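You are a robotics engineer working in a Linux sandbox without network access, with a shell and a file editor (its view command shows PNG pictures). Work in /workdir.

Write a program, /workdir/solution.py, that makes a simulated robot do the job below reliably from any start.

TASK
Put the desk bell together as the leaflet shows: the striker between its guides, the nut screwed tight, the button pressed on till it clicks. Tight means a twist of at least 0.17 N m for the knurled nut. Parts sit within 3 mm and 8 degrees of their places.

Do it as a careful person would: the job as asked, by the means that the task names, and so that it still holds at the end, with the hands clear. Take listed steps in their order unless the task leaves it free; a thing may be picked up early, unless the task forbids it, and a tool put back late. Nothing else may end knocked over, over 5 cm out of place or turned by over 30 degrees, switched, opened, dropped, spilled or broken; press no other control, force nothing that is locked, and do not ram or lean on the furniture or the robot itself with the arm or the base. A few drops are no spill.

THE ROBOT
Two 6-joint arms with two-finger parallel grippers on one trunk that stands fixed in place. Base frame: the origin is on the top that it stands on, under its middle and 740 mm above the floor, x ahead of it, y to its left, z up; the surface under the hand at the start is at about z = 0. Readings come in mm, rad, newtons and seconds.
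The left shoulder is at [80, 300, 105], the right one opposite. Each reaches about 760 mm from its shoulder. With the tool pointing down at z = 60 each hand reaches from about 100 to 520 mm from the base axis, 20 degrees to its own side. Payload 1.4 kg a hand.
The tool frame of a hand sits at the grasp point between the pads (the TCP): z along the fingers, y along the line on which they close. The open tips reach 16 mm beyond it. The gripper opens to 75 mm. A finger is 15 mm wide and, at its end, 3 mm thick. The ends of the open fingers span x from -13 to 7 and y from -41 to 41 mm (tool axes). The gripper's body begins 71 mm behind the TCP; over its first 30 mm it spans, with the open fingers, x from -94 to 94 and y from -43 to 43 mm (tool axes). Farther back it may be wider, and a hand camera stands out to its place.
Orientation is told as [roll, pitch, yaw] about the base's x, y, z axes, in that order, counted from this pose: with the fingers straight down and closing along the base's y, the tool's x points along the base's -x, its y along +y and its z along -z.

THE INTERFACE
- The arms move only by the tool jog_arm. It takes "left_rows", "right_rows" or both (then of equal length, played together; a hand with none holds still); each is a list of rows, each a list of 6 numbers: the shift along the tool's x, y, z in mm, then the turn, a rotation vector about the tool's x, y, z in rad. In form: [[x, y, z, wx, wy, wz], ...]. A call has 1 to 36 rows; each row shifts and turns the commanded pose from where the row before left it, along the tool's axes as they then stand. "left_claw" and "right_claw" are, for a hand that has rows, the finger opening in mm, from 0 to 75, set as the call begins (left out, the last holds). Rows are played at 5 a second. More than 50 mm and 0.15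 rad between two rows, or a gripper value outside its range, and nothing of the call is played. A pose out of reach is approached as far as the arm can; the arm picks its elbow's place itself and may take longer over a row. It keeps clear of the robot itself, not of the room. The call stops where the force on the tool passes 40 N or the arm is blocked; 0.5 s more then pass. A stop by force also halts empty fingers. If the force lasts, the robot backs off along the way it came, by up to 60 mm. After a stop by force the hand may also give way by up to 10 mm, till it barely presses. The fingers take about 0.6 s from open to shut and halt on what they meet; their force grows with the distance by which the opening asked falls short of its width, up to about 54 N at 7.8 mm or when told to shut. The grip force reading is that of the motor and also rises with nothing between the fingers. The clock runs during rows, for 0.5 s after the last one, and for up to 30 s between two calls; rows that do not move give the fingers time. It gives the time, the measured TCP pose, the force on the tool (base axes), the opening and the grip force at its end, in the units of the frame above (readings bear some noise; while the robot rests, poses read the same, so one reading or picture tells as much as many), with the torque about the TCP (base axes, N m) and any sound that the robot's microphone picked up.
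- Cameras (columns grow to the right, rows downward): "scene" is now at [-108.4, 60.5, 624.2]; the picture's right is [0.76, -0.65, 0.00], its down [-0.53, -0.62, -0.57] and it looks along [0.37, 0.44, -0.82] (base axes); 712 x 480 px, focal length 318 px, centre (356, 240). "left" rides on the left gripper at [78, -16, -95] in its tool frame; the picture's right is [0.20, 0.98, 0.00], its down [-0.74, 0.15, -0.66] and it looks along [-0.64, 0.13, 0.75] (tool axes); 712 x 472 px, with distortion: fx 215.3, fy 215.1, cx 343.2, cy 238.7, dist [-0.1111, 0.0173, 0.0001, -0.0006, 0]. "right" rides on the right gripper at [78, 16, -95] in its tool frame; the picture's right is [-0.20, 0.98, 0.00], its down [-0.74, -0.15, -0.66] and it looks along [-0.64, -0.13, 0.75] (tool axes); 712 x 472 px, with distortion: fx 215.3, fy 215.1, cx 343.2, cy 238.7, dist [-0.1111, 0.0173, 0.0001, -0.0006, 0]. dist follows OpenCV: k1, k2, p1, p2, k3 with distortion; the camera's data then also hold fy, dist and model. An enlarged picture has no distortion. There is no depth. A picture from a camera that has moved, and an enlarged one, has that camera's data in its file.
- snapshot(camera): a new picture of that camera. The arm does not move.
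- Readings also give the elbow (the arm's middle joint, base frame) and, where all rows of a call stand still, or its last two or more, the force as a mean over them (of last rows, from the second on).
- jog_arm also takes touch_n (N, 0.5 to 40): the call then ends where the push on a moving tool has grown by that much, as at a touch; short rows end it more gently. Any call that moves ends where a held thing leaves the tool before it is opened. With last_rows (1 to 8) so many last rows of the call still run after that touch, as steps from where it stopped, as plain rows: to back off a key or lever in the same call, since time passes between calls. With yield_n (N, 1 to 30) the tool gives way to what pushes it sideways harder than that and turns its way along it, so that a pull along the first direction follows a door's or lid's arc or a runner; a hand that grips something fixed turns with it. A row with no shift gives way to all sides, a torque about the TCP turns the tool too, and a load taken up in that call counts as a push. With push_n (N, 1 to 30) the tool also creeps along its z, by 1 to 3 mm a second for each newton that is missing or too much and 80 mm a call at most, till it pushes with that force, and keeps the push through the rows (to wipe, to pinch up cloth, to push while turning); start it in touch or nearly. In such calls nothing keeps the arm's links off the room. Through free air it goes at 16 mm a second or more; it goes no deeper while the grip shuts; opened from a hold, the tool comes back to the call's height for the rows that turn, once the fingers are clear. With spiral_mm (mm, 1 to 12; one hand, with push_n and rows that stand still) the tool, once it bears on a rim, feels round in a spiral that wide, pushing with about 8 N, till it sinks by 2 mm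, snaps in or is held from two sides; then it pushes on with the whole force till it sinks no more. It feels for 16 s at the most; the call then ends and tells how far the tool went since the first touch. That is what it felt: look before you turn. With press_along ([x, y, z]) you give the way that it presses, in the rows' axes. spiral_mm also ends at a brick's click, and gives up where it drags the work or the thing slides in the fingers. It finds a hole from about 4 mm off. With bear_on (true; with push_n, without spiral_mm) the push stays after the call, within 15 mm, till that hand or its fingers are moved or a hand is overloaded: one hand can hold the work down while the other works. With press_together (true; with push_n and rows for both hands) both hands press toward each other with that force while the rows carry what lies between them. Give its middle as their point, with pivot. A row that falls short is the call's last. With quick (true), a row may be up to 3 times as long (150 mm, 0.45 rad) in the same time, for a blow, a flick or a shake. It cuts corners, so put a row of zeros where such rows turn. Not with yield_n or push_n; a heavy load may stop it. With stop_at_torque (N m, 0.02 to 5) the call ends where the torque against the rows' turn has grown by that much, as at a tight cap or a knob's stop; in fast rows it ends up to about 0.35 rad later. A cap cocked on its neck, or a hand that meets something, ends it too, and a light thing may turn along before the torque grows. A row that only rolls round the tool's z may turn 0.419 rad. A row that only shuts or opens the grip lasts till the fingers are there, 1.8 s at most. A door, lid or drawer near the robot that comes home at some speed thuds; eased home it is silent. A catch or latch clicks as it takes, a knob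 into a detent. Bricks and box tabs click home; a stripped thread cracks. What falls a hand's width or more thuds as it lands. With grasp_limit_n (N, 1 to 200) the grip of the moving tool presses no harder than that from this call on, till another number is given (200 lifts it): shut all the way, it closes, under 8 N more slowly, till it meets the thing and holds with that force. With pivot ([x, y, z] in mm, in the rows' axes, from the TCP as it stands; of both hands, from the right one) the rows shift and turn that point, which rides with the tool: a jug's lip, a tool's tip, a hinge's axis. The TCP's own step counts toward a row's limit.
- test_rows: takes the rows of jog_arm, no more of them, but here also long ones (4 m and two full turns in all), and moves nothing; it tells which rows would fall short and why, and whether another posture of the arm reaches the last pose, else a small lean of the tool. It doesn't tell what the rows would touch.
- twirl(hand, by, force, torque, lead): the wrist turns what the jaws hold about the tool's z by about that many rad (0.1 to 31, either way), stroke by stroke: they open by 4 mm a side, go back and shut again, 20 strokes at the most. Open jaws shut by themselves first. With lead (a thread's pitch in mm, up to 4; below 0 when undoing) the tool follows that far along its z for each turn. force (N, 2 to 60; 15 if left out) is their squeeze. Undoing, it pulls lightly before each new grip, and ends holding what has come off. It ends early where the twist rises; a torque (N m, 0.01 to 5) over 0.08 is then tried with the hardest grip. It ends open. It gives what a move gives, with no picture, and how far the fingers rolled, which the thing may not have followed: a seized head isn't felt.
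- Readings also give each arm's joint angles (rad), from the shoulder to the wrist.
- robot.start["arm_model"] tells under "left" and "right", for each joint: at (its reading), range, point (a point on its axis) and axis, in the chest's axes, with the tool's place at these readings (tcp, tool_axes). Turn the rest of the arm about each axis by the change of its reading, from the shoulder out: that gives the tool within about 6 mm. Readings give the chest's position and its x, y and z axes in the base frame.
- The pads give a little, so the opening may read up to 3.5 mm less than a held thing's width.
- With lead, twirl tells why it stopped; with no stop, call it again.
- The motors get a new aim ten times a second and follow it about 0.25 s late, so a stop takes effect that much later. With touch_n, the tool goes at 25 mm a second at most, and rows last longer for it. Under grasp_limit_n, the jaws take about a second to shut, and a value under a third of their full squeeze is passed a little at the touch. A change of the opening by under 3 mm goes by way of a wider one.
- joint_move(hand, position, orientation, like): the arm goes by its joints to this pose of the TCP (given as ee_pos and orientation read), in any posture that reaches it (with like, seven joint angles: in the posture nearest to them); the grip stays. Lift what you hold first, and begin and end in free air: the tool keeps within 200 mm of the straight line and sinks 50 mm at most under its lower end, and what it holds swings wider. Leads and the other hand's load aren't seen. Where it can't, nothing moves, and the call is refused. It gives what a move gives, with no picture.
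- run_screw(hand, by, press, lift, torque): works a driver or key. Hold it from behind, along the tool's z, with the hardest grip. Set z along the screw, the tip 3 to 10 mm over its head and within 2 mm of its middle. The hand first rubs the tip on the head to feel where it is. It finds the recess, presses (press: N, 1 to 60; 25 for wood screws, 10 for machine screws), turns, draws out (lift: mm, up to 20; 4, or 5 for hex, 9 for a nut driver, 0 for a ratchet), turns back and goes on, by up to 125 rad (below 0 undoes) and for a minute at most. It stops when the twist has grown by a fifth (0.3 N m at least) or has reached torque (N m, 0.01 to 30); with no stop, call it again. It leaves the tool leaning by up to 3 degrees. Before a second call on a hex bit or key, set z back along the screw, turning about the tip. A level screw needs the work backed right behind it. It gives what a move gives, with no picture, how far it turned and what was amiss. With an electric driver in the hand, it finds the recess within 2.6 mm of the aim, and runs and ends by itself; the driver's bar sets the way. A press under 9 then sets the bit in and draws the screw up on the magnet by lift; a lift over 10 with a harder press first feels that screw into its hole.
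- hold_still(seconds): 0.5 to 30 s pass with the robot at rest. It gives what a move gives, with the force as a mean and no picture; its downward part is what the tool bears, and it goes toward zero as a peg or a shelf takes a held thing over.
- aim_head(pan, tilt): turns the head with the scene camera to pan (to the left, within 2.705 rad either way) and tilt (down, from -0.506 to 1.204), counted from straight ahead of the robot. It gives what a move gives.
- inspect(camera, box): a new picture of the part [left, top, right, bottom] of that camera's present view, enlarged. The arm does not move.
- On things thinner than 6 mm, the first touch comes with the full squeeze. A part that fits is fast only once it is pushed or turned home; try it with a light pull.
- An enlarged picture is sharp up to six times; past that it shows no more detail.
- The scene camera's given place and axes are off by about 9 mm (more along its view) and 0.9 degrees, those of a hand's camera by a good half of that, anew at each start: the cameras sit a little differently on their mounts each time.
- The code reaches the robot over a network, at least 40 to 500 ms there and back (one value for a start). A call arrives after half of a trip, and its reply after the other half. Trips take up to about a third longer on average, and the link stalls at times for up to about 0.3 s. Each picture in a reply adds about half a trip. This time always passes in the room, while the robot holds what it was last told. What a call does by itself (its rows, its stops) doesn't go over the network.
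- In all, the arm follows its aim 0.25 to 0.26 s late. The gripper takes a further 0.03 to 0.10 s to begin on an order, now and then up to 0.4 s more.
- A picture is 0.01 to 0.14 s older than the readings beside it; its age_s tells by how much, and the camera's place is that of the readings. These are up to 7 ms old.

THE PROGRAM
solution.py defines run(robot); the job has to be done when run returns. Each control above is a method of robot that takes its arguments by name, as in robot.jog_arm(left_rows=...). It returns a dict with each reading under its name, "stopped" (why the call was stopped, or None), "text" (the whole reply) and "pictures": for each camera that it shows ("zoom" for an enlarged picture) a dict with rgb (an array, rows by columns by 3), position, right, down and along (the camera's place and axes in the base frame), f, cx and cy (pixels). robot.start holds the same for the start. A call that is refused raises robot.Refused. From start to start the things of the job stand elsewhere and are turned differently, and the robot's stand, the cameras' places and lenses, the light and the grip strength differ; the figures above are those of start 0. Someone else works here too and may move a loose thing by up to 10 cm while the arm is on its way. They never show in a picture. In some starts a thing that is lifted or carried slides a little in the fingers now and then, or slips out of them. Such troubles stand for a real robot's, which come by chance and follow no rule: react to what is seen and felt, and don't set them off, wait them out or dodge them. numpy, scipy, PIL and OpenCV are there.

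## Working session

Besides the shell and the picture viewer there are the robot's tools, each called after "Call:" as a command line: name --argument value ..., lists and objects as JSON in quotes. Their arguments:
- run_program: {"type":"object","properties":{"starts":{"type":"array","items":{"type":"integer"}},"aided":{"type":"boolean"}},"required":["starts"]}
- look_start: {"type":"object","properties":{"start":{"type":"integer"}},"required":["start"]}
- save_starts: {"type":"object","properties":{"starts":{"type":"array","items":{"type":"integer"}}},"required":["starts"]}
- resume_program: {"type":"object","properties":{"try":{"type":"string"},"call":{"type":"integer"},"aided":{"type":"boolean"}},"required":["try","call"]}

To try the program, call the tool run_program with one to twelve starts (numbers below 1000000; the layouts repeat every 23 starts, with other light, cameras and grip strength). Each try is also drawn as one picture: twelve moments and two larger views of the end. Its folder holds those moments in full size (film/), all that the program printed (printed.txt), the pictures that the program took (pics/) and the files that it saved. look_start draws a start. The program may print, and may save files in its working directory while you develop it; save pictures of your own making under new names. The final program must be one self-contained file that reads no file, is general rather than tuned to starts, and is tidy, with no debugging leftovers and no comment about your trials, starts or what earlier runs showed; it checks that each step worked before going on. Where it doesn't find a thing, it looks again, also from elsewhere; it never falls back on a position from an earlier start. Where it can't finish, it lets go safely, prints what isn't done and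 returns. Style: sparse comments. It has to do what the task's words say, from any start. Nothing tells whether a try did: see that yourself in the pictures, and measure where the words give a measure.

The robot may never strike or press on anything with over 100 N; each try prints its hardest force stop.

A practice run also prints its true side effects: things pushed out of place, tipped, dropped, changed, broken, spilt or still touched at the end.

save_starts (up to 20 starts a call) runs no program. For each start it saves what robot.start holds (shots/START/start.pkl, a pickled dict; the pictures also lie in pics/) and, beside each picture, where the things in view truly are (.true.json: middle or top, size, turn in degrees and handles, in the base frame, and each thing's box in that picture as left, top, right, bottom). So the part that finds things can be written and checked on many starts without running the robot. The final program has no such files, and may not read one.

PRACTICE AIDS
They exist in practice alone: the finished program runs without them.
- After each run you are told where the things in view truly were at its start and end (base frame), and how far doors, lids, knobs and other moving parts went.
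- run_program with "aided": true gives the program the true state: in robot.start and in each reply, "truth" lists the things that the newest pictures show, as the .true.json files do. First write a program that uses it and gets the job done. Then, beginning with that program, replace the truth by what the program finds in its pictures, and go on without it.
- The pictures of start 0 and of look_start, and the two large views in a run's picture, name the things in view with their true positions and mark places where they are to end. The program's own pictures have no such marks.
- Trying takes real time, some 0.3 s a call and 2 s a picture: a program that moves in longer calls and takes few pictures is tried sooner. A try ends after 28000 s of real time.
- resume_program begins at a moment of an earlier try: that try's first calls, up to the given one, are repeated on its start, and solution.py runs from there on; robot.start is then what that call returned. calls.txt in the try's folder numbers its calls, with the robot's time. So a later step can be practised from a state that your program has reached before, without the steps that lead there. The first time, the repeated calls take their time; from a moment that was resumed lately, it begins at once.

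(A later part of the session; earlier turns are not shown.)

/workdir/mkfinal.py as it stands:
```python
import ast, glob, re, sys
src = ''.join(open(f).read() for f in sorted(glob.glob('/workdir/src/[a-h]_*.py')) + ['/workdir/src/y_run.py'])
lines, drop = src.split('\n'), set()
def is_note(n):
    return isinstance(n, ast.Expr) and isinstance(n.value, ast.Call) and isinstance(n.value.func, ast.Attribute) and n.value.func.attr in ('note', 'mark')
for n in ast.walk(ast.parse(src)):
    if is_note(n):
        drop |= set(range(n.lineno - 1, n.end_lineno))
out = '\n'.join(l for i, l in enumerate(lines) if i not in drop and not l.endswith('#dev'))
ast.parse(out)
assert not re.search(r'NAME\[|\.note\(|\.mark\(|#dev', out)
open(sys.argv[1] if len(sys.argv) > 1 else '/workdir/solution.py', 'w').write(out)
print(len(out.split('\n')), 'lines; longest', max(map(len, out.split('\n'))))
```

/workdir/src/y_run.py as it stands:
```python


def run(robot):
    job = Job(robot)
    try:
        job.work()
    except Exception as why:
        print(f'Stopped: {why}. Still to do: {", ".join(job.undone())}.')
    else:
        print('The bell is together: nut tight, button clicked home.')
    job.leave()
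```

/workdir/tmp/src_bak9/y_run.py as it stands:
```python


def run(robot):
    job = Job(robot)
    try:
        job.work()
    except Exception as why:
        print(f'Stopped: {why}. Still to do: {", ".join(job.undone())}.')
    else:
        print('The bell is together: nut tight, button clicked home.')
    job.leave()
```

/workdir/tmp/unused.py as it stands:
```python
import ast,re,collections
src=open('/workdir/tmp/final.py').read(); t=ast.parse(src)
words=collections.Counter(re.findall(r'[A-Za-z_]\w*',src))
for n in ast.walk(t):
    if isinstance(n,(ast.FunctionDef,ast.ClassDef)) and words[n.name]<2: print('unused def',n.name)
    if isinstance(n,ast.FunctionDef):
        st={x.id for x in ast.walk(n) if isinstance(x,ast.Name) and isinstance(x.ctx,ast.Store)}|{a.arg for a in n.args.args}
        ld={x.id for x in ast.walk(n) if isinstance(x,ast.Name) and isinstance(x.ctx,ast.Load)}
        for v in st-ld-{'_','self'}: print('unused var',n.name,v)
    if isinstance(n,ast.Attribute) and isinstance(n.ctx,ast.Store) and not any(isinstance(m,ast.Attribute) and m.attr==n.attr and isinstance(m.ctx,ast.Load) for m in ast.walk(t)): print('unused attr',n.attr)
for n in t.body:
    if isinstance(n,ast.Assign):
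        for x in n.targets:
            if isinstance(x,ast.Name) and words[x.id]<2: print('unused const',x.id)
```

```bash
cd /workdir && rm -rf tmp/src_bak10 && cp -r src tmp/src_bak10 && python mkfinal.py && cp solution.py tmp/final.py && python tmp/unused.py; sed -n 163,515p solution.py; grep -n "#" solution.py; grep -n "print(\|open(\|truth\|import " solution.py
```

```text
1940 lines; longest 128
unused var edges eye
unused var edges eye

class Lathe:
    """A solid of revolution: (radius, height, sharp) corners, running out, up and in."""

    def __init__(self, corners, at=(0, 0, 0), step=0.5):
        p = np.array(corners, float)
        self.r, self.z, self.sharp = p.T
        self.at = np.array(at, float)
        d = np.roll(p[:, :2], -1, 0) - p[:, :2]
        self.length = np.maximum(np.hypot(*d.T), 1e-6)
        self.d = d / self.length[:, None]
        self.n = np.c_[self.d[:, 1], -self.d[:, 0]]
        count = (2 * PI * self.r / step).astype(int)
        self.ring = np.repeat(np.arange(len(p)), count)
        self.angle = np.concatenate([(np.arange(k) + 0.37 * i % 1) * 2 * PI / max(k, 1) for i, k in enumerate(count)])
        count = np.round(self.length / step).astype(int) * (self.r + np.roll(self.r, -1) > 0) * (abs(self.n[:, 0]) > 0.05)
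        self.wall = np.repeat(np.arange(len(p)), count)
        self.share = np.concatenate([(np.arange(k) + 0.5) / max(k, 1) for k in count])
        self.z0 = self.z.min() - 0.3
        grid = np.zeros((int((self.z.max() - self.z0) * 10) + 5, int(self.r.max() * 10) + 5), np.uint8)
        cv2.fillPoly(grid, [np.int32(np.c_[self.r, self.z - self.z0] * 160)], 1, shift=4)
        self.grid = cv2.erode(grid, np.ones((3, 3), np.uint8)).astype(bool)

    def edges(self, eye):
        eye = eye - self.at
        rho, phi, h = np.hypot(eye[0], eye[1]) + 1e-6, np.arctan2(eye[1], eye[0]), eye[2]
        i, t = self.ring, self.angle
        a, b = (n[:, 0] * (rho * np.cos(t) - self.r[i]) + n[:, 1] * (h - self.z[i]) > 0 for n in (self.n[i - 1], self.n[i]))
        keep = (a != b) | (a & (self.sharp[i] > 0))
        i, t, j = i[keep], t[keep] + phi, self.wall
        c = (self.n[j, 0] * self.r[j] - self.n[j, 1] * (h - self.z[j])) / (self.n[j, 0] * rho)
        keep = abs(c) < 1
        j, s, u = np.tile(j[keep], 2), np.tile(self.share[keep], 2), phi + np.r_[np.arccos(c[keep]), -np.arccos(c[keep])]
        k, s, w = np.r_[i, j], np.r_[np.zeros(len(i)), s * self.length[j]], np.r_[t, u]
        r, z = self.r[k] + s * self.d[k, 0], self.z[k] + s * self.d[k, 1]
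        along = np.r_[np.c_[-np.sin(t), np.cos(t), 0 * t],
                      np.c_[self.d[j, 0] * np.cos(u), self.d[j, 0] * np.sin(u), self.d[j, 1]]]
        return np.c_[r * np.cos(w), r * np.sin(w), z] + self.at, along

    def holds(self, X):
        X = X - self.at.astype(np.float32)
        i = np.clip((X[..., 2] - self.z0) * 10 + 0.5, 0, self.grid.shape[0] - 1).astype(np.int32)
        j = np.minimum(np.hypot(X[..., 0], X[..., 1]) * 10 + 0.5, self.grid.shape[1] - 1).astype(np.int32)
        return self.grid[i, j]


class Wire:
    """Straight edges along the given runs of corners, and a test for what lies inside their solid."""

    def __init__(self, runs, holds=lambda X: np.zeros(X.shape[:-1], bool), step=0.5):
        P, D = [], []
        for run in runs:
            for a, b in zip(run, run[1:]):
                k = max(1, int(np.linalg.norm(np.subtract(b, a)) / step))
                P.append(a + np.outer((np.arange(k) + 0.5) / k, np.subtract(b, a)))
                D.append(np.tile(unit(np.subtract(b, a)), (k, 1)))
        self.P, self.D, self.holds = np.concatenate(P), np.concatenate(D), holds

    def edges(self, eye):
        return self.P, self.D


class Screen:
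    """A lifted solid that only hides what lies behind it."""

    def __init__(self, solid, lift):
        self.holds = lambda X: solid.holds(X - np.float32(UP * lift))

    def edges(self, eye):
        return np.zeros((2, 0, 3))


class Posed:
    """A solid at another pose."""

    def __init__(self, solid, T):
        self.solid, self.T, self.back = solid, T, np.float32(inv(T))

    def edges(self, eye):
        P, D = self.solid.edges(apply(self.back, eye))
        return apply(self.T, P), D @ self.T[:3, :3].T

    def holds(self, X):
        return self.solid.holds(X @ self.back[:3, :3].T + self.back[:3, 3])


def rectangle(x0, x1, y0, y1, z):
    return [(x0, y0, z), (x1, y0, z), (x1, y1, z), (x0, y1, z), (x0, y0, z)]


MARCH = np.r_[np.arange(0.4, 8, 0.6), np.arange(8, 60, 1.5), np.arange(60, 135, 3)].astype(np.float32)


def outline(solids, eye, hiding=()):
    """Edge points and their directions as seen from eye; hiding lists (solids, pose in this frame) in the way."""
    P, D = (np.concatenate(x) for x in zip(*(s.edges(eye) for s in solids)))
    ray = eye - P
    ray /= np.linalg.norm(ray, axis=1, keepdims=True)
    X = (P[:, None] + ray[:, None] * MARCH[:, None]).astype(np.float32)
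    # Edges seen end-on are thinned, so that their points don't crowd in the picture.
    hidden = np.arange(len(P)) * 0.618 % 1 > 2 * np.linalg.norm(np.cross(D, ray), axis=1)
    for group, T in [(solids, np.eye(4))] + list(hiding):
        Y = (X - T[:3, 3].astype(np.float32)) @ T[:3, :3].astype(np.float32)
        for s in group:
            hidden |= s.holds(Y).any(1)
    return P[~hidden], D[~hidden]


class View:
    """A picture without distortion; poses given to its methods are in its camera's frame."""

    def __init__(self, pic):
        self.rgb, self.f, self.c = pic['rgb'], pic['f'], np.array([pic['cx'], pic['cy']]) - 0.5
        self.size = np.array(self.rgb.shape[1::-1])
        x = np.sqrt(self.rgb.astype(np.float32) + 6)
        x *= 10 / np.percentile(x[::8, ::8], 75)
        self.img = cv2.GaussianBlur(x @ np.float32([[.3, 1.1, .5], [.5, -1.1, .5], [.2, 0, -1]]), (0, 0), 0.8)
        self.evidence = {}

    def pixel(self, X):
        return self.c + self.f * X[..., :2] / np.maximum(X[..., 2:], 1.0)

    def draw(self, solids, T, hiding=(), margin=2):
        back = inv(T)
        P, D = outline(solids, back[:3, 3], [(s, back @ H) for s, H in hiding])
        u = self.pixel(apply(T, P))
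        d = self.pixel(apply(T, P + 0.1 * D)) - u
        n = np.c_[d[:, 1], -d[:, 0]] / (np.linalg.norm(d, axis=1, keepdims=True) + 1e-9)
        ok = ((u > margin) & (u < self.size - 1 - margin)).all(1)
        return P[ok], u[ok], n[ok]

    def probe(self, u, n, reach):
        """Offset along n and strength of the likeliest edge within reach pixels."""
        s = np.arange(-reach - 2, reach + 3, dtype=np.float32)
        line = 0
        for side in (-2, -1, 0, 1, 2):
            g = np.float32((u + side * np.c_[-n[:, 1], n[:, 0]])[:, None] + n[:, None] * s[:, None])
            line = line + cv2.remap(self.img, g[..., 0], g[..., 1], cv2.INTER_LINEAR, borderMode=cv2.BORDER_REPLICATE) / 5
        g = np.linalg.norm(line[:, 2:] - line[:, :-2], axis=2) / 2
        mid = g[:, 1:-1]
        peak = (mid >= g[:, :-2]) & (mid > g[:, 2:])
        k = np.argmax(peak * mid / (mid + 0.15) * np.exp(-0.5 * (s[2:-2] / (0.8 * reach)) ** 2), 1)
        i = np.arange(len(u))
        a, b, c = g[i, k], g[i, k + 1], g[i, k + 2]
        return s[2:-2][k] + np.clip(0.5 * (a - c) / np.minimum(a - 2 * b + c, -1e-6), -0.5, 0.5), b * peak[i, k]

    def refine(self, solids, T, lean=0.01, spin=1e-3, hiding=(), reaches=(6, 4, 3, 2, 2)):
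        """The pose that lays the outline on the picture's edges, and the share of the outline that meets one."""
        first, W = T, 1 / np.r_[30, 30, 30, lean, lean, spin] ** 2
        for reach in reaches:
            P, u, n = self.draw(solids, T, hiding)
            if len(P) < 15:
                return T, 0.0
            off, g = self.probe(u, n, reach)
            goal, strong = (u * n).sum(1) + off, g ** 2 / (g ** 2 + 0.07 ** 2)
            for _ in range(4):
                X = apply(T, P)
                e = goal - (self.pixel(X) * n).sum(1)
                a = np.c_[n, -(n * X[:, :2]).sum(1) / X[:, 2]] * (self.f / X[:, 2:]) @ T[:3, :3]
                J = np.c_[a, np.cross(P, a)]
                w = 0.3 * strong / (1 + (e / (0.3 * reach)) ** 2) ** 2
                D = inv(T) @ first
                d = np.linalg.solve(J.T @ (J * w[:, None]) + np.diag(W), J.T @ (w * e) + W * np.r_[D[:3, 3], rotvec(D[:3, :3])])
                T = T @ pose(rot(d[3:]), d[:3])
        return T, float(np.sum(strong * np.exp(-0.5 * (e / 0.8) ** 2)) / max(len(P), 100))

    def maps(self, k):
        """Edge evidence in twelve directions at 1/k size."""
        if k not in self.evidence:
            img = cv2.resize(self.img, None, fx=1 / k, fy=1 / k, interpolation=cv2.INTER_AREA)
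            img = cv2.GaussianBlur(img, (0, 0), 0.5)
            gx, gy = cv2.Sobel(img, -1, 1, 0, scale=1 / 8), cv2.Sobel(img, -1, 0, 1, scale=1 / 8)
            xx, xy, yy = (gx * gx).sum(2), (gx * gy).sum(2), (gy * gy).sum(2)
            self.evidence[k] = []
            for a in np.arange(12) * PI / 12:
                c, s = np.float32(np.cos(a)), np.float32(np.sin(a))
                g = np.sqrt(np.maximum(c * c * xx + 2 * c * s * xy + s * s * yy, 0))
                g = np.maximum(g - 1.5 * np.sqrt(np.maximum(xx + yy - g * g, 0)), 0)
                g = g / (g + 0.12)
                self.evidence[k].append(cv2.GaussianBlur(g, (0, 0), 0.7) - 0.7 * cv2.GaussianBlur(g, (0, 0), 4))
        return self.evidence[k]

    def score(self, P, D, poses, k):
        """Mean edge evidence at points P with directions D, for each of many poses."""
        maps, R = np.array(self.maps(k)), poses[:, :3, :3].transpose(0, 2, 1)
        X = P @ R + poses[:, None, :3, 3]
        u = self.pixel(X)
        d = self.pixel(X + 0.1 * D @ R) - u
        way = np.round(np.arctan2(-d[..., 0], d[..., 1]) * 12 / PI).astype(int) % 12
        u = np.round((u + 0.5) / k - 0.5).astype(int)
        v = np.clip(u, 0, np.array(maps.shape[:0:-1]) - 1)
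        return (maps[way, v[..., 1], v[..., 0]] * (u == v).all(-1)).mean(1)

    def swivel(self, solids, T, point, step):
        """The pose turned about a point, by multiples of a step, until it best meets the picture's edges."""
        turns = np.array([T @ turned(np.eye(4), k * np.array(step), point) for k in range(-20, 21)])
        return turns[self.score(*outline(solids, inv(T)[:3, 3]), turns, 3).argmax()]

    def colours(self, u):
        """How much lighter, warmer and redder an outline is within than round it, and how warm it is round it."""
        masks = [np.zeros(self.rgb.shape[:2], np.uint8) for _ in range(3)]
        for mask, scale in zip(masks, (0.9, 1.3, 1.9)):
            cv2.fillConvexPoly(mask, cv2.convexHull(np.int32(u.mean(0) + (u - u.mean(0)) * scale)), 1)
        regions = masks[0] > 0, masks[2] > masks[1]
        inner, outer = (np.log(np.median(np.r_[self.rgb[m], [[99, 99, 99]]], 0) + 8) for m in regions)
        d = inner - outer
        return d.mean(), d[0] - d[2], d[0] - d[1], outer[0] - outer[2]

    def seek(self, solids, guesses, span, hiding=(), best=3, k=3, least=-1.0):
        """Slides each guessed pose up to span mm across the picture; gives the best few poses."""
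        R = int(np.clip(span * self.f / guesses[0][2, 3] / k, 2, 120))
        pad = 2 * R + 2
        maps = [cv2.copyMakeBorder(m, pad, pad, pad, pad, cv2.BORDER_CONSTANT, value=0.02) for m in self.maps(k)]
        found = []
        for T in guesses:
            P, u, n = self.draw(solids, T, hiding, margin=-R * k)
            if len(P) < 15:
                continue
            pick = np.linspace(0, len(u) - 1, min(len(u), 220)).astype(int)
            way = np.round(np.arctan2(n[pick, 1], n[pick, 0]) * 12 / PI).astype(int) % 12
            cells = np.round((u[pick] + 0.5) / k - 0.5).astype(int) + pad
            S = sum(maps[m][y - R:y + R + 1, x - R:x + R + 1] for (x, y), m in zip(cells, way)) / len(pick)
            depth = apply(T, P.mean(0))[2]
            for _ in range(2):
                y, x = np.unravel_index(S.argmax(), S.shape)
                found.append((S[y, x], shifted(T, np.array([x - R, y - R, 0]) * k * depth / self.f)))
                cv2.circle(S, (int(x), int(y)), 4, -1e3, -1)
        return [T for score, T in sorted(found, key=lambda c: -c[0])[:best] if score > least]

    def find(self, solids, guesses, span, hiding=(), best=3, k=3, **freedom):
        tries = self.seek(solids, guesses, span, hiding, best, k) if span else guesses
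        fits = [self.refine(solids, T, hiding=hiding, **freedom) for T in tries]
        return max(fits, key=lambda c: c[1], default=(guesses[0], 0.0))


def at_depths(T, point, scales):
    """The pose moved along the line of sight to one of its points."""
    return [shifted(T, apply(T, point) * (s - 1)) for s in scales]


# Shapes in mm, each standing on z = 0 with its axis along z.

def tube(radius, height, bore, lift=0.0):
    return Lathe([(bore + 0.85, 0, 0), (radius, 0, 0), (radius, height, 1), (bore + 0.85, height, 1),
                  (bore, height - 0.85, 1), (bore, 0.85, 0)], UP * lift)


def fingers(width, margin=0.4):
    def holds(X):
        x, y, up = X[..., 0], abs(X[..., 1]) - width / 2, 15.7 - X[..., 2]
        thick = np.maximum(2.7 + 0.178 * up, 0.415 * up - 3.8)
        return np.min([up, y - 0.1, thick - y, 6.7 - x, 0.8 * x + 4.4 + 0.62 * up], 0) > -margin

    corners = [(-29.4, 0.1, -15), (-5.5, 0.1, 15.6), (6.1, 0.1, 15.74), (6.7, 2.76, 15.8), (6.7, 7.72, -12), (6.7, 18.53, -38)]
    return [Wire([[(x, s * (width / 2 + y), z) for x, y, z in corners] for s in (-1, 1)], holds, step=0.7)]


class Part:
    """tips: height of the fingertips when it is gripped; entry: height of the place that first meets the bell;
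    seat: its height on the bell; rest: its height where it waits; reach: its extent, where it isn't round."""

    def __init__(self, name, solids, radius, height, tips=0.0, squeeze=20, entry=0.0, seat=0.0, rest=0.0, reach=None):
        self.name, self.solids, self.radius, self.height = name, solids, radius, height
        self.tips, self.squeeze, self.entry, self.seat, self.rest = tips, squeeze, entry, seat, rest
        self.round, self.reach = reach is None, reach or radius
        self.middle, self.showing = UP * height * 0.7, solids
        self.whole, self.pose, self.handles = self, np.eye(4), ()

    @property
    def toppled(self):
        """Whether it has to be stood up on the table first; the plunger can't stand there."""
        return self.pose[2, 2] < 0.5 and self.whole is not PLUNGER


class Fallen(Part):
    """A part as it may lie after a fall: turned about y, z and y (degrees), with the place to grip it along y at that level.
    handles: places to grip it along x instead, as (x, y, width, tips)."""

    def __init__(self, part, turn, grasp, level, radius, height, tips, reach=None, handles=()):
        R = Rot.from_euler('yzy', turn, degrees=True).as_matrix()
        T = pose(R, UP * level - R @ grasp)
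        super().__init__(part.name, [Posed(s, T) for s in part.solids], radius, height, tips, part.squeeze, reach=reach)
        self.whole, self.pose, self.middle, self.handles = part, T, UP * level, handles


POST_TOP = 55.0
HAMMER = np.array([17.75, 0, 0])
TIP = np.array([0, 0, 15.8])

GUIDES = Wire([rectangle(12.9, 23.1, s * 6.36, s * 8.93, 18.2) for s in (-1, 1)])
FOOT = Part('foot', [Lathe([(0, 0, 0), (42, 0, 0), (42, 6.2, 1), (36, 11.2, 0), (26, 12.5, 0), (0, 12.5, 0)], step=1.2),
                     Lathe([(0, 12.5, 0), (4.9, 12.5, 0), (4.9, 42.4, 1), (4.9, 53.6, 0), (3.9, 55, 1), (3.35, 55, 1),
                            (2.44, 53.8, 1), (2.44, 20, 0), (0, 20, 0)])], 42, POST_TOP)
STRIKER = Part('striker', [tube(8.95, 4, 5.3),
                           Lathe([(0, 0, 0), (5.5, 0, 0), (5.5, 13.2, 0), (4, 15.1, 1), (0, 15.1, 0)], HAMMER)],
               8.95, 15, tips=0.0, seat=13, reach=24)
SPACER = Part('spacer', [tube(8.44, 22, 5.32)], 8.44, 22, tips=13.5, seat=17)
WASHER = Part('washer', [Lathe([(5.37, 0, 0), (10.96, 0, 0), (10.96, 4.05, 1), (5.37, 4.05, 1)])],
              11, 4, tips=-2.0, squeeze=12, seat=39, rest=14)
GONG = Part('gong', [Lathe([(27.5, 0, 0), (29, 0, 0), (29, 7, 0), (28.9, 9, 0), (28.6, 11, 0), (28, 13, 0), (27.2, 15, 0),
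                            (26.1, 17, 0), (24.7, 19, 0), (23.45, 20.5, 0), (22, 22, 0), (20.3, 23.35, 0), (18.3, 24.6, 0),
                            (15.5, 25.9, 0), (12.5, 26.8, 0), (9, 27.45, 0), (5.35, 27.8, 1), (5.35, 26.5, 0)], step=0.9)],
            29, 28, tips=0.1, entry=26.3, seat=17)
NUT = Part('nut', [tube(12.43, 9.6, 5.13)], 12.5, 10, tips=1.5, seat=45)
STEM = [(1.95, 40, 0), (4.5, 40, 0), (4.5, 49.1, 1), (2, 49.1, 0), (2, 54.2, 0), (1.15, 55, 1), (0, 55, 0)]
PLUNGER = Part('plunger', [Lathe([(0, 0, 0), (1.1, 0, 0), (1.95, 1, 0)] + STEM, step=0.4)], 4.5, 55, tips=42, seat=20, rest=8)
BUTTON = Part('button', [Lathe([(3.05, 0, 1), (8, 0, 1), (8, 9.65, 1), (5, 11.3, 0), (0, 12, 0),
                                (0, 9, 0), (2.25, 9, 0), (2.25, 0.8, 1)])],
              8, 12, tips=2.0, squeeze=40, seat=69)
ORDER = [STRIKER, SPACER, WASHER, GONG, NUT, PLUNGER, BUTTON]
STRIKER.middle = np.array([6.0, 0, 4])
PLUNGER.showing = [Lathe([(0, 19, 0), (1.95, 19, 0)] + STEM, step=0.4)]
SOCKET = Lathe([(0, 0, 0), (6.5, 0, 0), (6.5, 18, 1), (3.2, 18, 1), (3.2, 10, 0), (0, 10, 0)])
PEGS = {WASHER: Part('peg', [], 7, 26), PLUNGER: Part('socket', [], 7, 26)}
FALLS = {STRIKER: [*(Fallen(STRIKER, (0, s * 78.8, 90), (7.15, 0, 3), 7.55, 16, 18, 1.5, 20,
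                            [(4.5, s * 10.4, 15.1, 2), (-1, -s * 7, 4, 6)]) for s in (-1, 1)),
                   Fallen(STRIKER, (26, 90, 180), (7.15, 0, 6.6), 4.7, 17.3, 18, 0, 20, [(0, -8, 17.9, 1), (0, 9.5, 11, 4)])],
         SPACER: [Fallen(SPACER, (0, 0, 90), 11 * UP, 8.44, 8.44, 17, 3, 14, [(0, 0, 22, 3)])],
         WASHER: [Fallen(WASHER, (0, 0, 0), 2 * UP, 2, 11, 4, 0),
                  Fallen(WASHER, (0, 0, 90), 2 * UP, 11, 11, 22, 7, 12, [(0, 0, 4, 10)])],
         NUT: [Fallen(NUT, (0, 0, 90), 4.8 * UP, 12.43, 12.5, 25, 8, 14, [(0, 0, 9.6, 10)])],
         PLUNGER: [Fallen(PLUNGER, (0, 0, 86.3), 44.5 * UP, 4.8, 4.5, 9, 0, 45)],
         BUTTON: [Fallen(BUTTON, (0, 0, 90), 5 * UP, 8, 8, 16, 3.5, 11, [(1, 0, 12, 4)]),
                  Fallen(BUTTON, (0, 0, 180), 5 * UP, 7, 8, 12, 3)]}
UPTURNED_NUT = Fallen(NUT, (0, 0, 180), 4.8 * UP, 4.8, 12.5, 10, 1.5)


def has_colour(part, light, warm, red, ground):
    part = part.whole
    if part in (WASHER, PLUNGER):
        return red > 0.4 if part is WASHER else ground > 0.4 and red < 0.3
    if part in (STRIKER, NUT):
        return warm > 0.4 and red < 0.4 and ground < 0.45
    low, high = {FOOT: (-3, -0.4), BUTTON: (-3, -0.85), GONG: (-0.75, 0.3), SPACER: (-0.7, 0.3)}[part]
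    return low < light < high and abs(warm) < 0.2 and ground < 0.45


def leaflet():
    turn = np.arange(13) * PI / 6
    runs = [rectangle(-210, 210, 0, 306, 0)] + [[(-201, s, 0), (201, s, 0)] for s in (96.5, 185.5, 273.5)]
    runs += [[(x, s, 0), (x, 273.5, 0)] for x, s in ((-100.5, 96.5), (0, 8.5), (100.5, 96.5))]
    runs += [np.c_[100 + 35 * np.cos(turn), 46.5 + 35 * np.sin(turn), 0 * turn]]
    runs = [apply(pose(rot([PI / 3, 0, 0]), LEAFLET_EDGE), run) for run in runs]
    return Wire([runs[0], runs[-1]], step=16), Wire(runs[1:-1], step=8)


LEAFLET_EDGE = np.array([0, -96.5, 0])
LEAFLET = leaflet()


class Body:
    """Where the hand and its camera truly are: a Kalman filter, fed with sightings of the thing at hand.

262:    # Edges seen end-on are thinned, so that their points don't crowd in the picture.
403:# Shapes in mm, each standing on z = 0 with its axis along z.
1311:                    # On its head the button fits the upright outline too; only its bore tells them apart.
1409:NUT_DOWN, LEAD = 44.5, 0.2  # the tight nut's height, and how far it sinks per rad
6:import contextlib
7:import copy
8:import itertools
9:import re
11:import cv2
12:import numpy as np
13:from scipy.spatial.transform import Rotation as Rot
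1449:        print(f'The {part.name} has slipped out of the fingers.')
1936:        print(f'Stopped: {why}. Still to do: {", ".join(job.undone())}.')
1938:        print('The bell is together: nut tight, button clicked home.')
```

Call:
run_program --starts '[1021,1022,1023,1024,1025,1026,1027,1028,1029,1030,1031,1032]'

```text
start 1021: the program ran to its end; ended at 727 s after 568 calls; force stops 0; side effects: none; picture: runs/078_start1021/film.png
truly, at the start (base frame, mm): bell foot middle [200.0, 138.0, 28.0], turned 132.0 degrees; bell spacer middle [318.0, 335.0, 11.0], turned -152.0 degrees; fibre washer middle [384.0, 278.0, 16.0], turned -132.0 degrees; bell gong middle [287.0, 236.0, 14.0], turned -117.0 degrees; bell plunger middle [450.0, 352.0, 36.0], turned -132.0 degrees; knurled nut middle [147.0, 216.0, 5.0], turned -34.0 degrees; bell button middle [107.0, 28.0, 6.0], turned 168.0 degrees; bell parts board middle [417.0, 315.0, 13.0], turned -132.0 degrees; bell leaflet middle [368.0, -33.0, 133.0], turned -138.0 degrees
truly, at the end (base frame, mm): bell foot middle [204.0, 129.0, 28.0], turned 130.0 degrees; bell spacer middle [204.0, 129.0, 28.0], turned -112.0 degrees; fibre washer middle [204.0, 129.0, 41.0], turned -95.0 degrees; bell gong middle [204.0, 129.0, 31.0], turned -71.0 degrees; bell plunger middle [204.0, 129.0, 48.0], turned 85.0 degrees; knurled nut middle [204.0, 129.0, 50.0], turned 163.0 degrees; bell button middle [204.0, 129.0, 75.0], turned -70.0 degrees; bell leaflet middle [368.0, -33.0, 133.0], turned -138.0 degrees; bell parts board middle [418.0, 315.0, 13.0], turned -133.0 degrees
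The bell is together: nut tight, button clicked home.

start 1022: the program ran to its end; ended at 655 s after 561 calls; force stops 0; side effects: none; picture: runs/078_start1022/film.png
truly, at the start (base frame, mm): bell foot middle [235.0, 174.0, 28.0], turned -118.0 degrees; bell striker middle [172.0, 316.0, 8.0], turned -123.0 degrees; bell spacer middle [140.0, 221.0, 11.0], turned 76.0 degrees; fibre washer middle [412.0, 274.0, 16.0], turned -108.0 degrees; bell gong middle [170.0, 70.0, 14.0], turned -14.0 degrees; bell plunger middle [442.0, 368.0, 36.0], turned -108.0 degrees; knurled nut middle [80.0, 136.0, 5.0], turned 11.0 degrees; bell button middle [23.0, 166.0, 6.0], turned -121.0 degrees; bell parts board middle [427.0, 321.0, 13.0], turned -108.0 degrees; bell leaflet middle [445.0, 30.0, 133.0], turned -123.0 degrees
truly, at the end (base frame, mm): bell foot middle [234.0, 174.0, 28.0], turned -119.0 degrees; fibre washer middle [234.0, 175.0, 41.0], turned -86.0 degrees; bell gong middle [234.0, 175.0, 31.0], turned 96.0 degrees; bell plunger middle [234.0, 175.0, 48.0], turned 135.0 degrees; knurled nut middle [234.0, 174.0, 50.0], turned 111.0 degrees; bell button middle [234.0, 175.0, 75.0], turned 31.0 degrees; bell leaflet middle [445.0, 30.0, 133.0], turned -123.0 degrees; bell parts board middle [428.0, 321.0, 13.0], turned -109.0 degrees
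The bell is together: nut tight, button clicked home.

start 1023: the program ran to its end; ended at 903 s after 549 calls; force stops 0; side effects: none; picture: runs/078_start1023/film.png
truly, at the start (base frame, mm): bell foot middle [421.0, 333.0, 28.0], turned -166.0 degrees; bell striker middle [278.0, 403.0, 8.0], turned -177.0 degrees; bell spacer middle [422.0, 522.0, 11.0], turned -174.0 degrees; bell gong middle [289.0, 193.0, 14.0], turned 55.0 degrees; knurled nut middle [212.0, 389.0, 5.0], turned -33.0 degrees; bell button middle [166.0, 196.0, 6.0], turned -71.0 degrees; bell leaflet middle [470.0, 96.0, 133.0], turned -129.0 degrees; bell parts board middle [577.0, 440.0, 13.0], turned -168.0 degrees
truly, at the end (base frame, mm): bell foot middle [417.0, 333.0, 28.0], turned -169.0 degrees; bell striker middle [410.0, 331.0, 20.0], turned -170.0 degrees; bell spacer middle [417.0, 332.0, 28.0], turned -161.0 degrees; bell gong middle [416.0, 332.0, 31.0], turned 159.0 degrees; bell plunger middle [417.0, 333.0, 48.0], turned 109.0 degrees; knurled nut middle [417.0, 333.0, 50.0], turned -5.0 degrees; bell button middle [417.0, 333.0, 75.0], turned 24.0 degrees; bell leaflet middle [470.0, 96.0, 133.0], turned -129.0 degrees; bell parts board middle [576.0, 440.0, 13.0], turned -168.0 degrees
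The striker has slipped out of the fingers.
The bell is together: nut tight, button clicked home.

start 1024: the program ran to its end; ended at 791 s after 491 calls; force stops 0; side effects: none; picture: runs/078_start1024/film.png
truly, at the start (base frame, mm): bell foot middle [285.0, 145.0, 28.0], turned 62.0 degrees; bell striker middle [249.0, 495.0, 8.0], turned 167.0 degrees; bell spacer middle [583.0, 450.0, 11.0], turned 129.0 degrees; fibre washer middle [384.0, 399.0, 16.0], turned -129.0 degrees; bell gong middle [259.0, 322.0, 14.0], turned 5.0 degrees; bell plunger middle [447.0, 476.0, 36.0], turned -129.0 degrees; knurled nut middle [151.0, 196.0, 5.0], turned -159.0 degrees; bell button middle [101.0, 123.0, 6.0], turned 105.0 degrees; bell parts board middle [416.0, 438.0, 13.0], turned -129.0 degrees; bell leaflet middle [485.0, 40.0, 133.0], turned -139.0 degrees
truly, at the end (base frame, mm): bell foot middle [253.0, 192.0, 28.0], turned 57.0 degrees; bell striker middle [258.0, 198.0, 20.0], turned 56.0 degrees; bell spacer middle [253.0, 191.0, 28.0], turned 157.0 degrees; bell gong middle [253.0, 191.0, 31.0], turned -136.0 degrees; bell plunger middle [253.0, 192.0, 48.0], turned -91.0 degrees; knurled nut middle [253.0, 192.0, 50.0], turned 64.0 degrees; bell button middle [254.0, 191.0, 75.0], turned 42.0 degrees; bell leaflet middle [485.0, 40.0, 133.0], turned -139.0 degrees; bell parts board middle [417.0, 439.0, 13.0], turned -129.0 degrees
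The bell is together: nut tight, button clicked home.

start 1025: the program ran to its end; ended at 685 s after 491 calls; force stops 0; side effects: none; picture: runs/078_start1025/film.png
truly, at the start (base frame, mm): bell foot middle [229.0, 451.0, 28.0], turned 60.0 degrees; bell striker middle [348.0, 485.0, 8.0], turned -7.0 degrees; bell spacer middle [418.0, 269.0, 11.0], turned -23.0 degrees; bell gong middle [372.0, 354.0, 14.0], turned -14.0 degrees; bell plunger middle [468.0, 630.0, 36.0], turned -103.0 degrees; knurled nut middle [229.0, 332.0, 5.0], turned 110.0 degrees; bell button middle [190.0, 258.0, 6.0], turned 109.0 degrees; bell parts board middle [456.0, 582.0, 13.0], turned -103.0 degrees
truly, at the end (base frame, mm): bell foot middle [228.0, 450.0, 28.0], turned 57.0 degrees; bell striker middle [232.0, 456.0, 20.0], turned 54.0 degrees; bell spacer middle [228.0, 450.0, 28.0], turned 103.0 degrees; bell gong middle [227.0, 450.0, 31.0], turned 98.0 degrees; bell plunger middle [228.0, 450.0, 48.0], turned -180.0 degrees; knurled nut middle [228.0, 450.0, 50.0], turned -165.0 degrees; bell button middle [228.0, 450.0, 75.0], turned -137.0 degrees; bell parts board middle [457.0, 583.0, 13.0], turned -104.0 degrees
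The bell is together: nut tight, button clicked home.

start 1026: the program ran to its end; ended at 942 s after 625 calls; force stops 0; side effects: none; picture: runs/078_start1026/film.png
truly, at the start (base frame, mm): bell foot middle [112.0, 118.0, 28.0], turned -159.0 degrees; bell striker middle [1.0, 240.0, 8.0], turned 149.0 degrees; bell spacer middle [103.0, 468.0, 11.0], turned 17.0 degrees; fibre washer middle [244.0, 266.0, 16.0], turned -74.0 degrees; bell gong middle [224.0, 23.0, 14.0], turned 39.0 degrees; bell plunger middle [217.0, 362.0, 36.0], turned -74.0 degrees; knurled nut middle [143.0, 23.0, 5.0], turned 119.0 degrees; bell button middle [101.0, -37.0, 6.0], turned 113.0 degrees; bell leaflet middle [436.0, 237.0, 133.0], turned -101.0 degrees; bell parts board middle [230.0, 315.0, 13.0], turned -74.0 degrees; printer hood middle [215.0, -550.0, 40.0], turned -90.0 degrees; ribbon cassette middle [95.0, -540.0, 14.0], turned -90.0 degrees
truly, at the end (base frame, mm): bell foot middle [112.0, 117.0, 28.0], turned -162.0 degrees; fibre washer middle [111.0, 117.0, 41.0], turned -72.0 degrees; bell gong middle [111.0, 117.0, 31.0], turned 97.0 degrees; bell plunger middle [112.0, 117.0, 48.0], turned -80.0 degrees; knurled nut middle [112.0, 117.0, 50.0], turned -162.0 degrees; bell button middle [112.0, 117.0, 75.0], turned 134.0 degrees; bell parts board middle [232.0, 315.0, 13.0], turned -76.0 degrees; printer hood middle [215.0, -550.0, 40.0], turned -90.0 degrees; bell leaflet middle [436.0, 237.0, 133.0], turned -101.0 degrees
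The bell is together: nut tight, button clicked home.

start 1027: the program ran to its end; ended at 723 s after 526 calls; force stops 0; side effects: none; picture: runs/078_start1027/film.png
truly, at the start (base frame, mm): bell foot middle [343.0, 260.0, 28.0], turned -42.0 degrees; bell striker middle [214.0, 327.0, 8.0], turned -77.0 degrees; bell spacer middle [321.0, 358.0, 11.0], turned 49.0 degrees; fibre washer middle [444.0, 340.0, 16.0], turned -118.0 degrees; bell gong middle [170.0, 142.0, 14.0], turned 120.0 degrees; bell plunger middle [492.0, 428.0, 36.0], turned -118.0 degrees; knurled nut middle [226.0, 255.0, 5.0], turned -114.0 degrees; bell button middle [70.0, 99.0, 6.0], turned 84.0 degrees; bell parts board middle [468.0, 384.0, 13.0], turned -118.0 degrees; bell leaflet middle [547.0, 172.0, 133.0], turned -131.0 degrees
truly, at the end (base frame, mm): bell foot middle [341.0, 260.0, 28.0], turned -44.0 degrees; bell spacer middle [342.0, 260.0, 28.0], turned 111.0 degrees; fibre washer middle [342.0, 260.0, 41.0], turned -71.0 degrees; bell gong middle [342.0, 260.0, 31.0], turned 54.0 degrees; bell plunger middle [341.0, 260.0, 48.0], turned -59.0 degrees; knurled nut middle [341.0, 260.0, 50.0], turned -46.0 degrees; bell button middle [341.0, 260.0, 75.0], turned 8.0 degrees; bell leaflet middle [547.0, 172.0, 133.0], turned -131.0 degrees; bell parts board middle [470.0, 386.0, 13.0], turned -119.0 degrees
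The bell is together: nut tight, button clicked home.

start 1028: the program ran to its end; ended at 798 s after 566 calls; force stops 0; side effects: none; picture: runs/078_start1028/film.png
truly, at the start (base frame, mm): bell foot middle [423.0, 288.0, 28.0], turned 134.0 degrees; bell striker middle [326.0, 339.0, 8.0], turned -80.0 degrees; bell spacer middle [410.0, 406.0, 11.0], turned 54.0 degrees; fibre washer middle [523.0, 378.0, 16.0], turned -121.0 degrees; bell gong middle [281.0, 100.0, 14.0], turned -28.0 degrees; knurled nut middle [258.0, 337.0, 5.0], turned 150.0 degrees; bell button middle [120.0, 234.0, 6.0], turned 64.0 degrees; bell parts board middle [548.0, 420.0, 13.0], turned -121.0 degrees; bell leaflet middle [524.0, 91.0, 133.0], turned -127.0 degrees
truly, at the end (base frame, mm): bell foot middle [422.0, 288.0, 28.0], turned 130.0 degrees; bell striker middle [417.0, 294.0, 20.0], turned 125.0 degrees; bell spacer middle [422.0, 288.0, 28.0], turned -90.0 degrees; fibre washer middle [423.0, 288.0, 41.0], turned 146.0 degrees; bell gong middle [423.0, 288.0, 31.0], turned 122.0 degrees; knurled nut middle [422.0, 288.0, 50.0], turned 29.0 degrees; bell button middle [98.0, 289.0, 6.0], turned 61.0 degrees
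Stopped: the hand can not get over the button. Still to do: put on the button, click the button home.

start 1029: the program ran to its end; ended at 813 s after 549 calls; force stops 0; side effects: none; picture: runs/078_start1029/film.png
truly, at the start (base frame, mm): bell foot middle [363.0, 373.0, 28.0], turned 7.0 degrees; bell striker middle [251.0, 495.0, 8.0], turned -136.0 degrees; bell spacer middle [320.0, 581.0, 11.0], turned 171.0 degrees; fibre washer middle [456.0, 446.0, 16.0], turned -152.0 degrees; bell gong middle [298.0, 224.0, 14.0], turned 15.0 degrees; bell plunger middle [544.0, 493.0, 36.0], turned -152.0 degrees; knurled nut middle [257.0, 400.0, 5.0], turned -118.0 degrees; bell button middle [278.0, 316.0, 6.0], turned -167.0 degrees; bell parts board middle [500.0, 470.0, 13.0], turned -152.0 degrees
truly, at the end (base frame, mm): bell foot middle [363.0, 373.0, 28.0], turned 5.0 degrees; bell striker middle [370.0, 373.0, 20.0], turned 2.0 degrees; bell spacer middle [363.0, 374.0, 28.0], turned 47.0 degrees; fibre washer middle [363.0, 374.0, 41.0], turned 104.0 degrees; bell gong middle [363.0, 374.0, 31.0], turned -47.0 degrees; bell plunger middle [363.0, 373.0, 48.0], turned 127.0 degrees; knurled nut middle [363.0, 373.0, 50.0], turned 116.0 degrees; bell button middle [363.0, 374.0, 75.0], turned 132.0 degrees; bell parts board middle [500.0, 469.0, 13.0], turned -152.0 degrees; bell leaflet middle [577.0, 122.0, 133.0], turned -137.0 degrees
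The bell is together: nut tight, button clicked home.

start 1030: the program ran to its end; ended at 667 s after 492 calls; force stops 0; side effects: none; picture: runs/078_start1030/film.png
truly, at the start (base frame, mm): bell foot middle [284.0, 239.0, 28.0], turned -50.0 degrees; bell striker middle [174.0, 290.0, 8.0], turned -14.0 degrees; bell spacer middle [333.0, 399.0, 11.0], turned -106.0 degrees; fibre washer middle [376.0, 315.0, 16.0], turned -140.0 degrees; bell gong middle [187.0, 137.0, 14.0], turned 99.0 degrees; bell plunger middle [453.0, 379.0, 36.0], turned -140.0 degrees; knurled nut middle [120.0, 212.0, 5.0], turned 175.0 degrees; bell button middle [104.0, 120.0, 6.0], turned 22.0 degrees; bell parts board middle [415.0, 347.0, 13.0], turned -140.0 degrees; bell leaflet middle [504.0, 59.0, 133.0], turned -130.0 degrees
truly, at the end (base frame, mm): bell foot middle [283.0, 240.0, 28.0], turned -53.0 degrees; bell spacer middle [283.0, 240.0, 28.0], turned 119.0 degrees; fibre washer middle [283.0, 240.0, 41.0], turned 95.0 degrees; bell gong middle [283.0, 241.0, 31.0], turned 24.0 degrees; bell plunger middle [282.0, 240.0, 48.0], turned -77.0 degrees; knurled nut middle [283.0, 240.0, 50.0], turned 52.0 degrees; bell button middle [282.0, 240.0, 75.0], turned -29.0 degrees; bell parts board middle [416.0, 348.0, 13.0], turned -140.0 degrees; bell leaflet middle [504.0, 59.0, 133.0], turned -130.0 degrees
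The bell is together: nut tight, button clicked home.

start 1031: the program ran to its end; ended at 819 s after 512 calls; force stops 0; side effects: none; picture: runs/078_start1031/film.png
truly, at the start (base frame, mm): bell foot middle [388.0, 360.0, 28.0], turned 60.0 degrees; bell striker middle [292.0, 490.0, 8.0], turned -35.0 degrees; bell spacer middle [202.0, 369.0, 11.0], turned 25.0 degrees; fibre washer middle [551.0, 398.0, 16.0], turned -137.0 degrees; bell gong middle [342.0, 260.0, 14.0], turned -44.0 degrees; bell plunger middle [625.0, 465.0, 36.0], turned -137.0 degrees; knurled nut middle [279.0, 387.0, 5.0], turned 124.0 degrees; bell button middle [123.0, 390.0, 6.0], turned -112.0 degrees
truly, at the end (base frame, mm): bell foot middle [389.0, 360.0, 28.0], turned 57.0 degrees; bell striker middle [393.0, 366.0, 20.0], turned 52.0 degrees; bell spacer middle [388.0, 359.0, 28.0], turned -64.0 degrees; bell gong middle [388.0, 360.0, 31.0], turned 3.0 degrees; bell plunger middle [389.0, 359.0, 48.0], turned -65.0 degrees; knurled nut middle [389.0, 360.0, 50.0], turned 179.0 degrees; bell button middle [389.0, 359.0, 75.0], turned 173.0 degrees; bell parts board middle [587.0, 431.0, 13.0], turned -137.0 degrees; bell leaflet middle [618.0, 180.0, 133.0], turned -131.0 degrees
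The bell is together: nut tight, button clicked home.

start 1032: the program ran to its end; ended at 638 s after 451 calls; force stops 0; side effects: none; picture: runs/078_start1032/film.png
truly, at the start (base frame, mm): bell foot middle [273.0, 225.0, 28.0], turned -17.0 degrees; fibre washer middle [398.0, 291.0, 16.0], turned -135.0 degrees; bell gong middle [250.0, 92.0, 14.0], turned -46.0 degrees; bell plunger middle [468.0, 361.0, 36.0], turned -135.0 degrees; knurled nut middle [116.0, 151.0, 5.0], turned -142.0 degrees; bell button middle [201.0, 153.0, 6.0], turned -126.0 degrees; bell parts board middle [433.0, 327.0, 13.0], turned -135.0 degrees; bell leaflet middle [520.0, 99.0, 133.0], turned -135.0 degrees
truly, at the end (base frame, mm): bell foot middle [272.0, 225.0, 28.0], turned -20.0 degrees; fibre washer middle [272.0, 225.0, 41.0], turned -136.0 degrees; bell gong middle [272.0, 224.0, 31.0], turned -8.0 degrees; bell plunger middle [272.0, 224.0, 48.0], turned 109.0 degrees; knurled nut middle [272.0, 225.0, 50.0], turned -55.0 degrees; bell button middle [272.0, 224.0, 75.0], turned -4.0 degrees; bell parts board middle [435.0, 327.0, 13.0], turned -136.0 degrees; bell leaflet middle [520.0, 99.0, 133.0], turned -135.0 degrees
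The bell is together: nut tight, button clicked home.
```

View /workdir/runs/078_start1028/film.png

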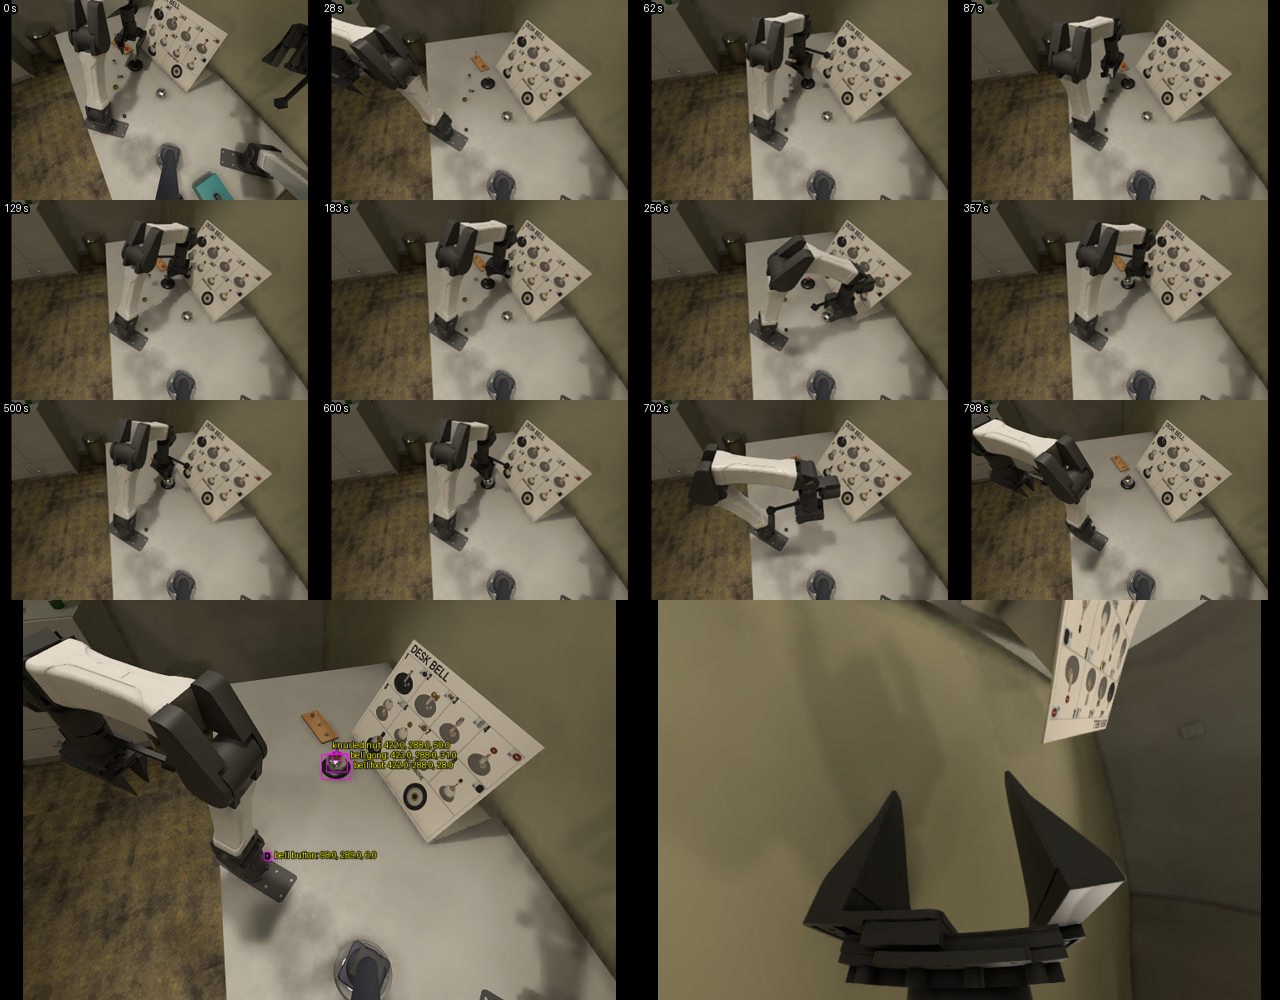

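```bash
cd /workdir && cp solution.py tmp/final_v3.py && tail -130 runs/078_start1028/calls.txt | awk '{printf "%s:%s:%s ", $1,$2,$4}'; echo; ls runs/078_start1028/pics | tail -60 | tr '\n' ' '; ls shots | tr '\n' ' '
```

```text
437:652.0:inspect 438:653.7:jog_arm 439:655.2:jog_arm 440:656.7:jog_arm 441:658.2:jog_arm 442:659.7:jog_arm 443:661.2:jog_arm 444:662.7:jog_arm 445:664.2:jog_arm 446:665.7:jog_arm 447:667.2:jog_arm 448:668.1:joint_move 449:668.3:inspect 450:671.2:jog_arm 451:672.8:jog_arm 452:673.7:joint_move 453:673.9:inspect 454:680.7:jog_arm 455:681.7:joint_move 456:681.9:inspect 457:684.2:jog_arm 458:685.2:joint_move 459:685.3:inspect 460:687.6:jog_arm 461:687.9:inspect 462:690.5:jog_arm 463:690.8:inspect 464:693.0:jog_arm 465:694.3:jog_arm 466:695.2:joint_move 467:695.4:inspect 468:697.4:jog_arm 469:701.8:jog_arm 470:702.7:joint_move 471:702.9:inspect 472:703.5:test_rows 473:707.7:jog_arm 474:708.6:joint_move 475:708.8:inspect 476:709.2:inspect 477:710.6:hold_still 478:712.1:jog_arm 479:713.0:joint_move 480:715.7:jog_arm 481:718.9:jog_arm 482:719.8:joint_move 483:720.1:inspect 484:720.4:inspect 485:720.8:inspect 486:721.2:inspect 487:721.5:inspect 488:721.8:inspect 489:722.2:inspect 490:726.1:jog_arm 491:727.0:joint_move 492:727.3:inspect 493:727.7:inspect 494:728.1:inspect 495:728.5:inspect 496:728.8:inspect 497:729.1:inspect 498:729.5:inspect 499:737.7:jog_arm 500:738.8:jog_arm 501:739.7:joint_move 502:740.0:inspect 503:740.5:inspect 504:740.8:inspect 505:741.2:inspect 506:741.5:inspect 507:741.9:inspect 508:742.3:inspect 509:746.3:jog_arm 510:747.3:joint_move 511:747.6:inspect 512:748.0:inspect 513:748.4:inspect 514:748.8:inspect 515:749.1:inspect 516:749.5:inspect 517:749.9:inspect 518:752.1:jog_arm 519:753.0:joint_move 520:760.1:jog_arm 521:761.1:joint_move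 522:762.8:jog_arm 523:763.8:joint_move 524:765.0:aim_head 525:765.2:snapshot 526:768.5:inspect 527:768.8:inspect 528:769.2:inspect 529:769.5:inspect 530:769.9:inspect 531:770.3:inspect 532:770.7:inspect 533:771.0:inspect 534:771.4:inspect 535:771.8:inspect 536:772.2:inspect 537:772.5:inspect 538:772.9:inspect 539:773.3:inspect 540:773.6:inspect 541:774.0:inspect 542:774.4:inspect 543:774.8:inspect 544:775.1:inspect 545:775.5:inspect 546:775.9:inspect 547:776.2:inspect 548:776.5:inspect 549:776.8:inspect 550:777.1:inspect 551:778.6:jog_arm 552:779.9:hold_still 553:781.2:hold_still 554:782.6:hold_still 555:783.9:hold_still 556:785.2:hold_still 557:786.5:hold_still 558:787.9:hold_still 559:789.4:hold_still 560:790.7:hold_still 561:792.0:hold_still 562:793.3:hold_still 563:794.6:hold_still 564:795.9:hold_still 565:797.4:jog_arm 566:798.3:joint_move 
565_zoom.json 565_zoom.png 566_zoom.json 566_zoom.png 567_zoom.json 567_zoom.png 568_zoom.json 568_zoom.png 576_scene.json 576_scene.png 577_zoom.json 577_zoom.png 578_zoom.json 578_zoom.png 579_zoom.json 579_zoom.png 580_zoom.json 580_zoom.png 581_zoom.json 581_zoom.png 582_zoom.json 582_zoom.png 583_zoom.json 583_zoom.png 584_zoom.json 584_zoom.png 585_zoom.json 585_zoom.png 586_zoom.json 586_zoom.png 587_zoom.json 587_zoom.png 588_zoom.json 588_zoom.png 589_zoom.json 589_zoom.png 590_zoom.json 590_zoom.png 591_zoom.json 591_zoom.png 592_zoom.json 592_zoom.png 593_zoom.json 593_zoom.png 594_zoom.json 594_zoom.png 595_zoom.json 595_zoom.png 596_zoom.json 596_zoom.png 597_zoom.json 597_zoom.png 598_zoom.json 598_zoom.png 599_zoom.json 599_zoom.png 600_zoom.json 600_zoom.png 601_zoom.json 601_zoom.png 0 1 10 11 12 13 14 15 16 17 18 19 2 20 21 22 23 24 25 3 4 424 46 47 5 6 7 8 9 
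```

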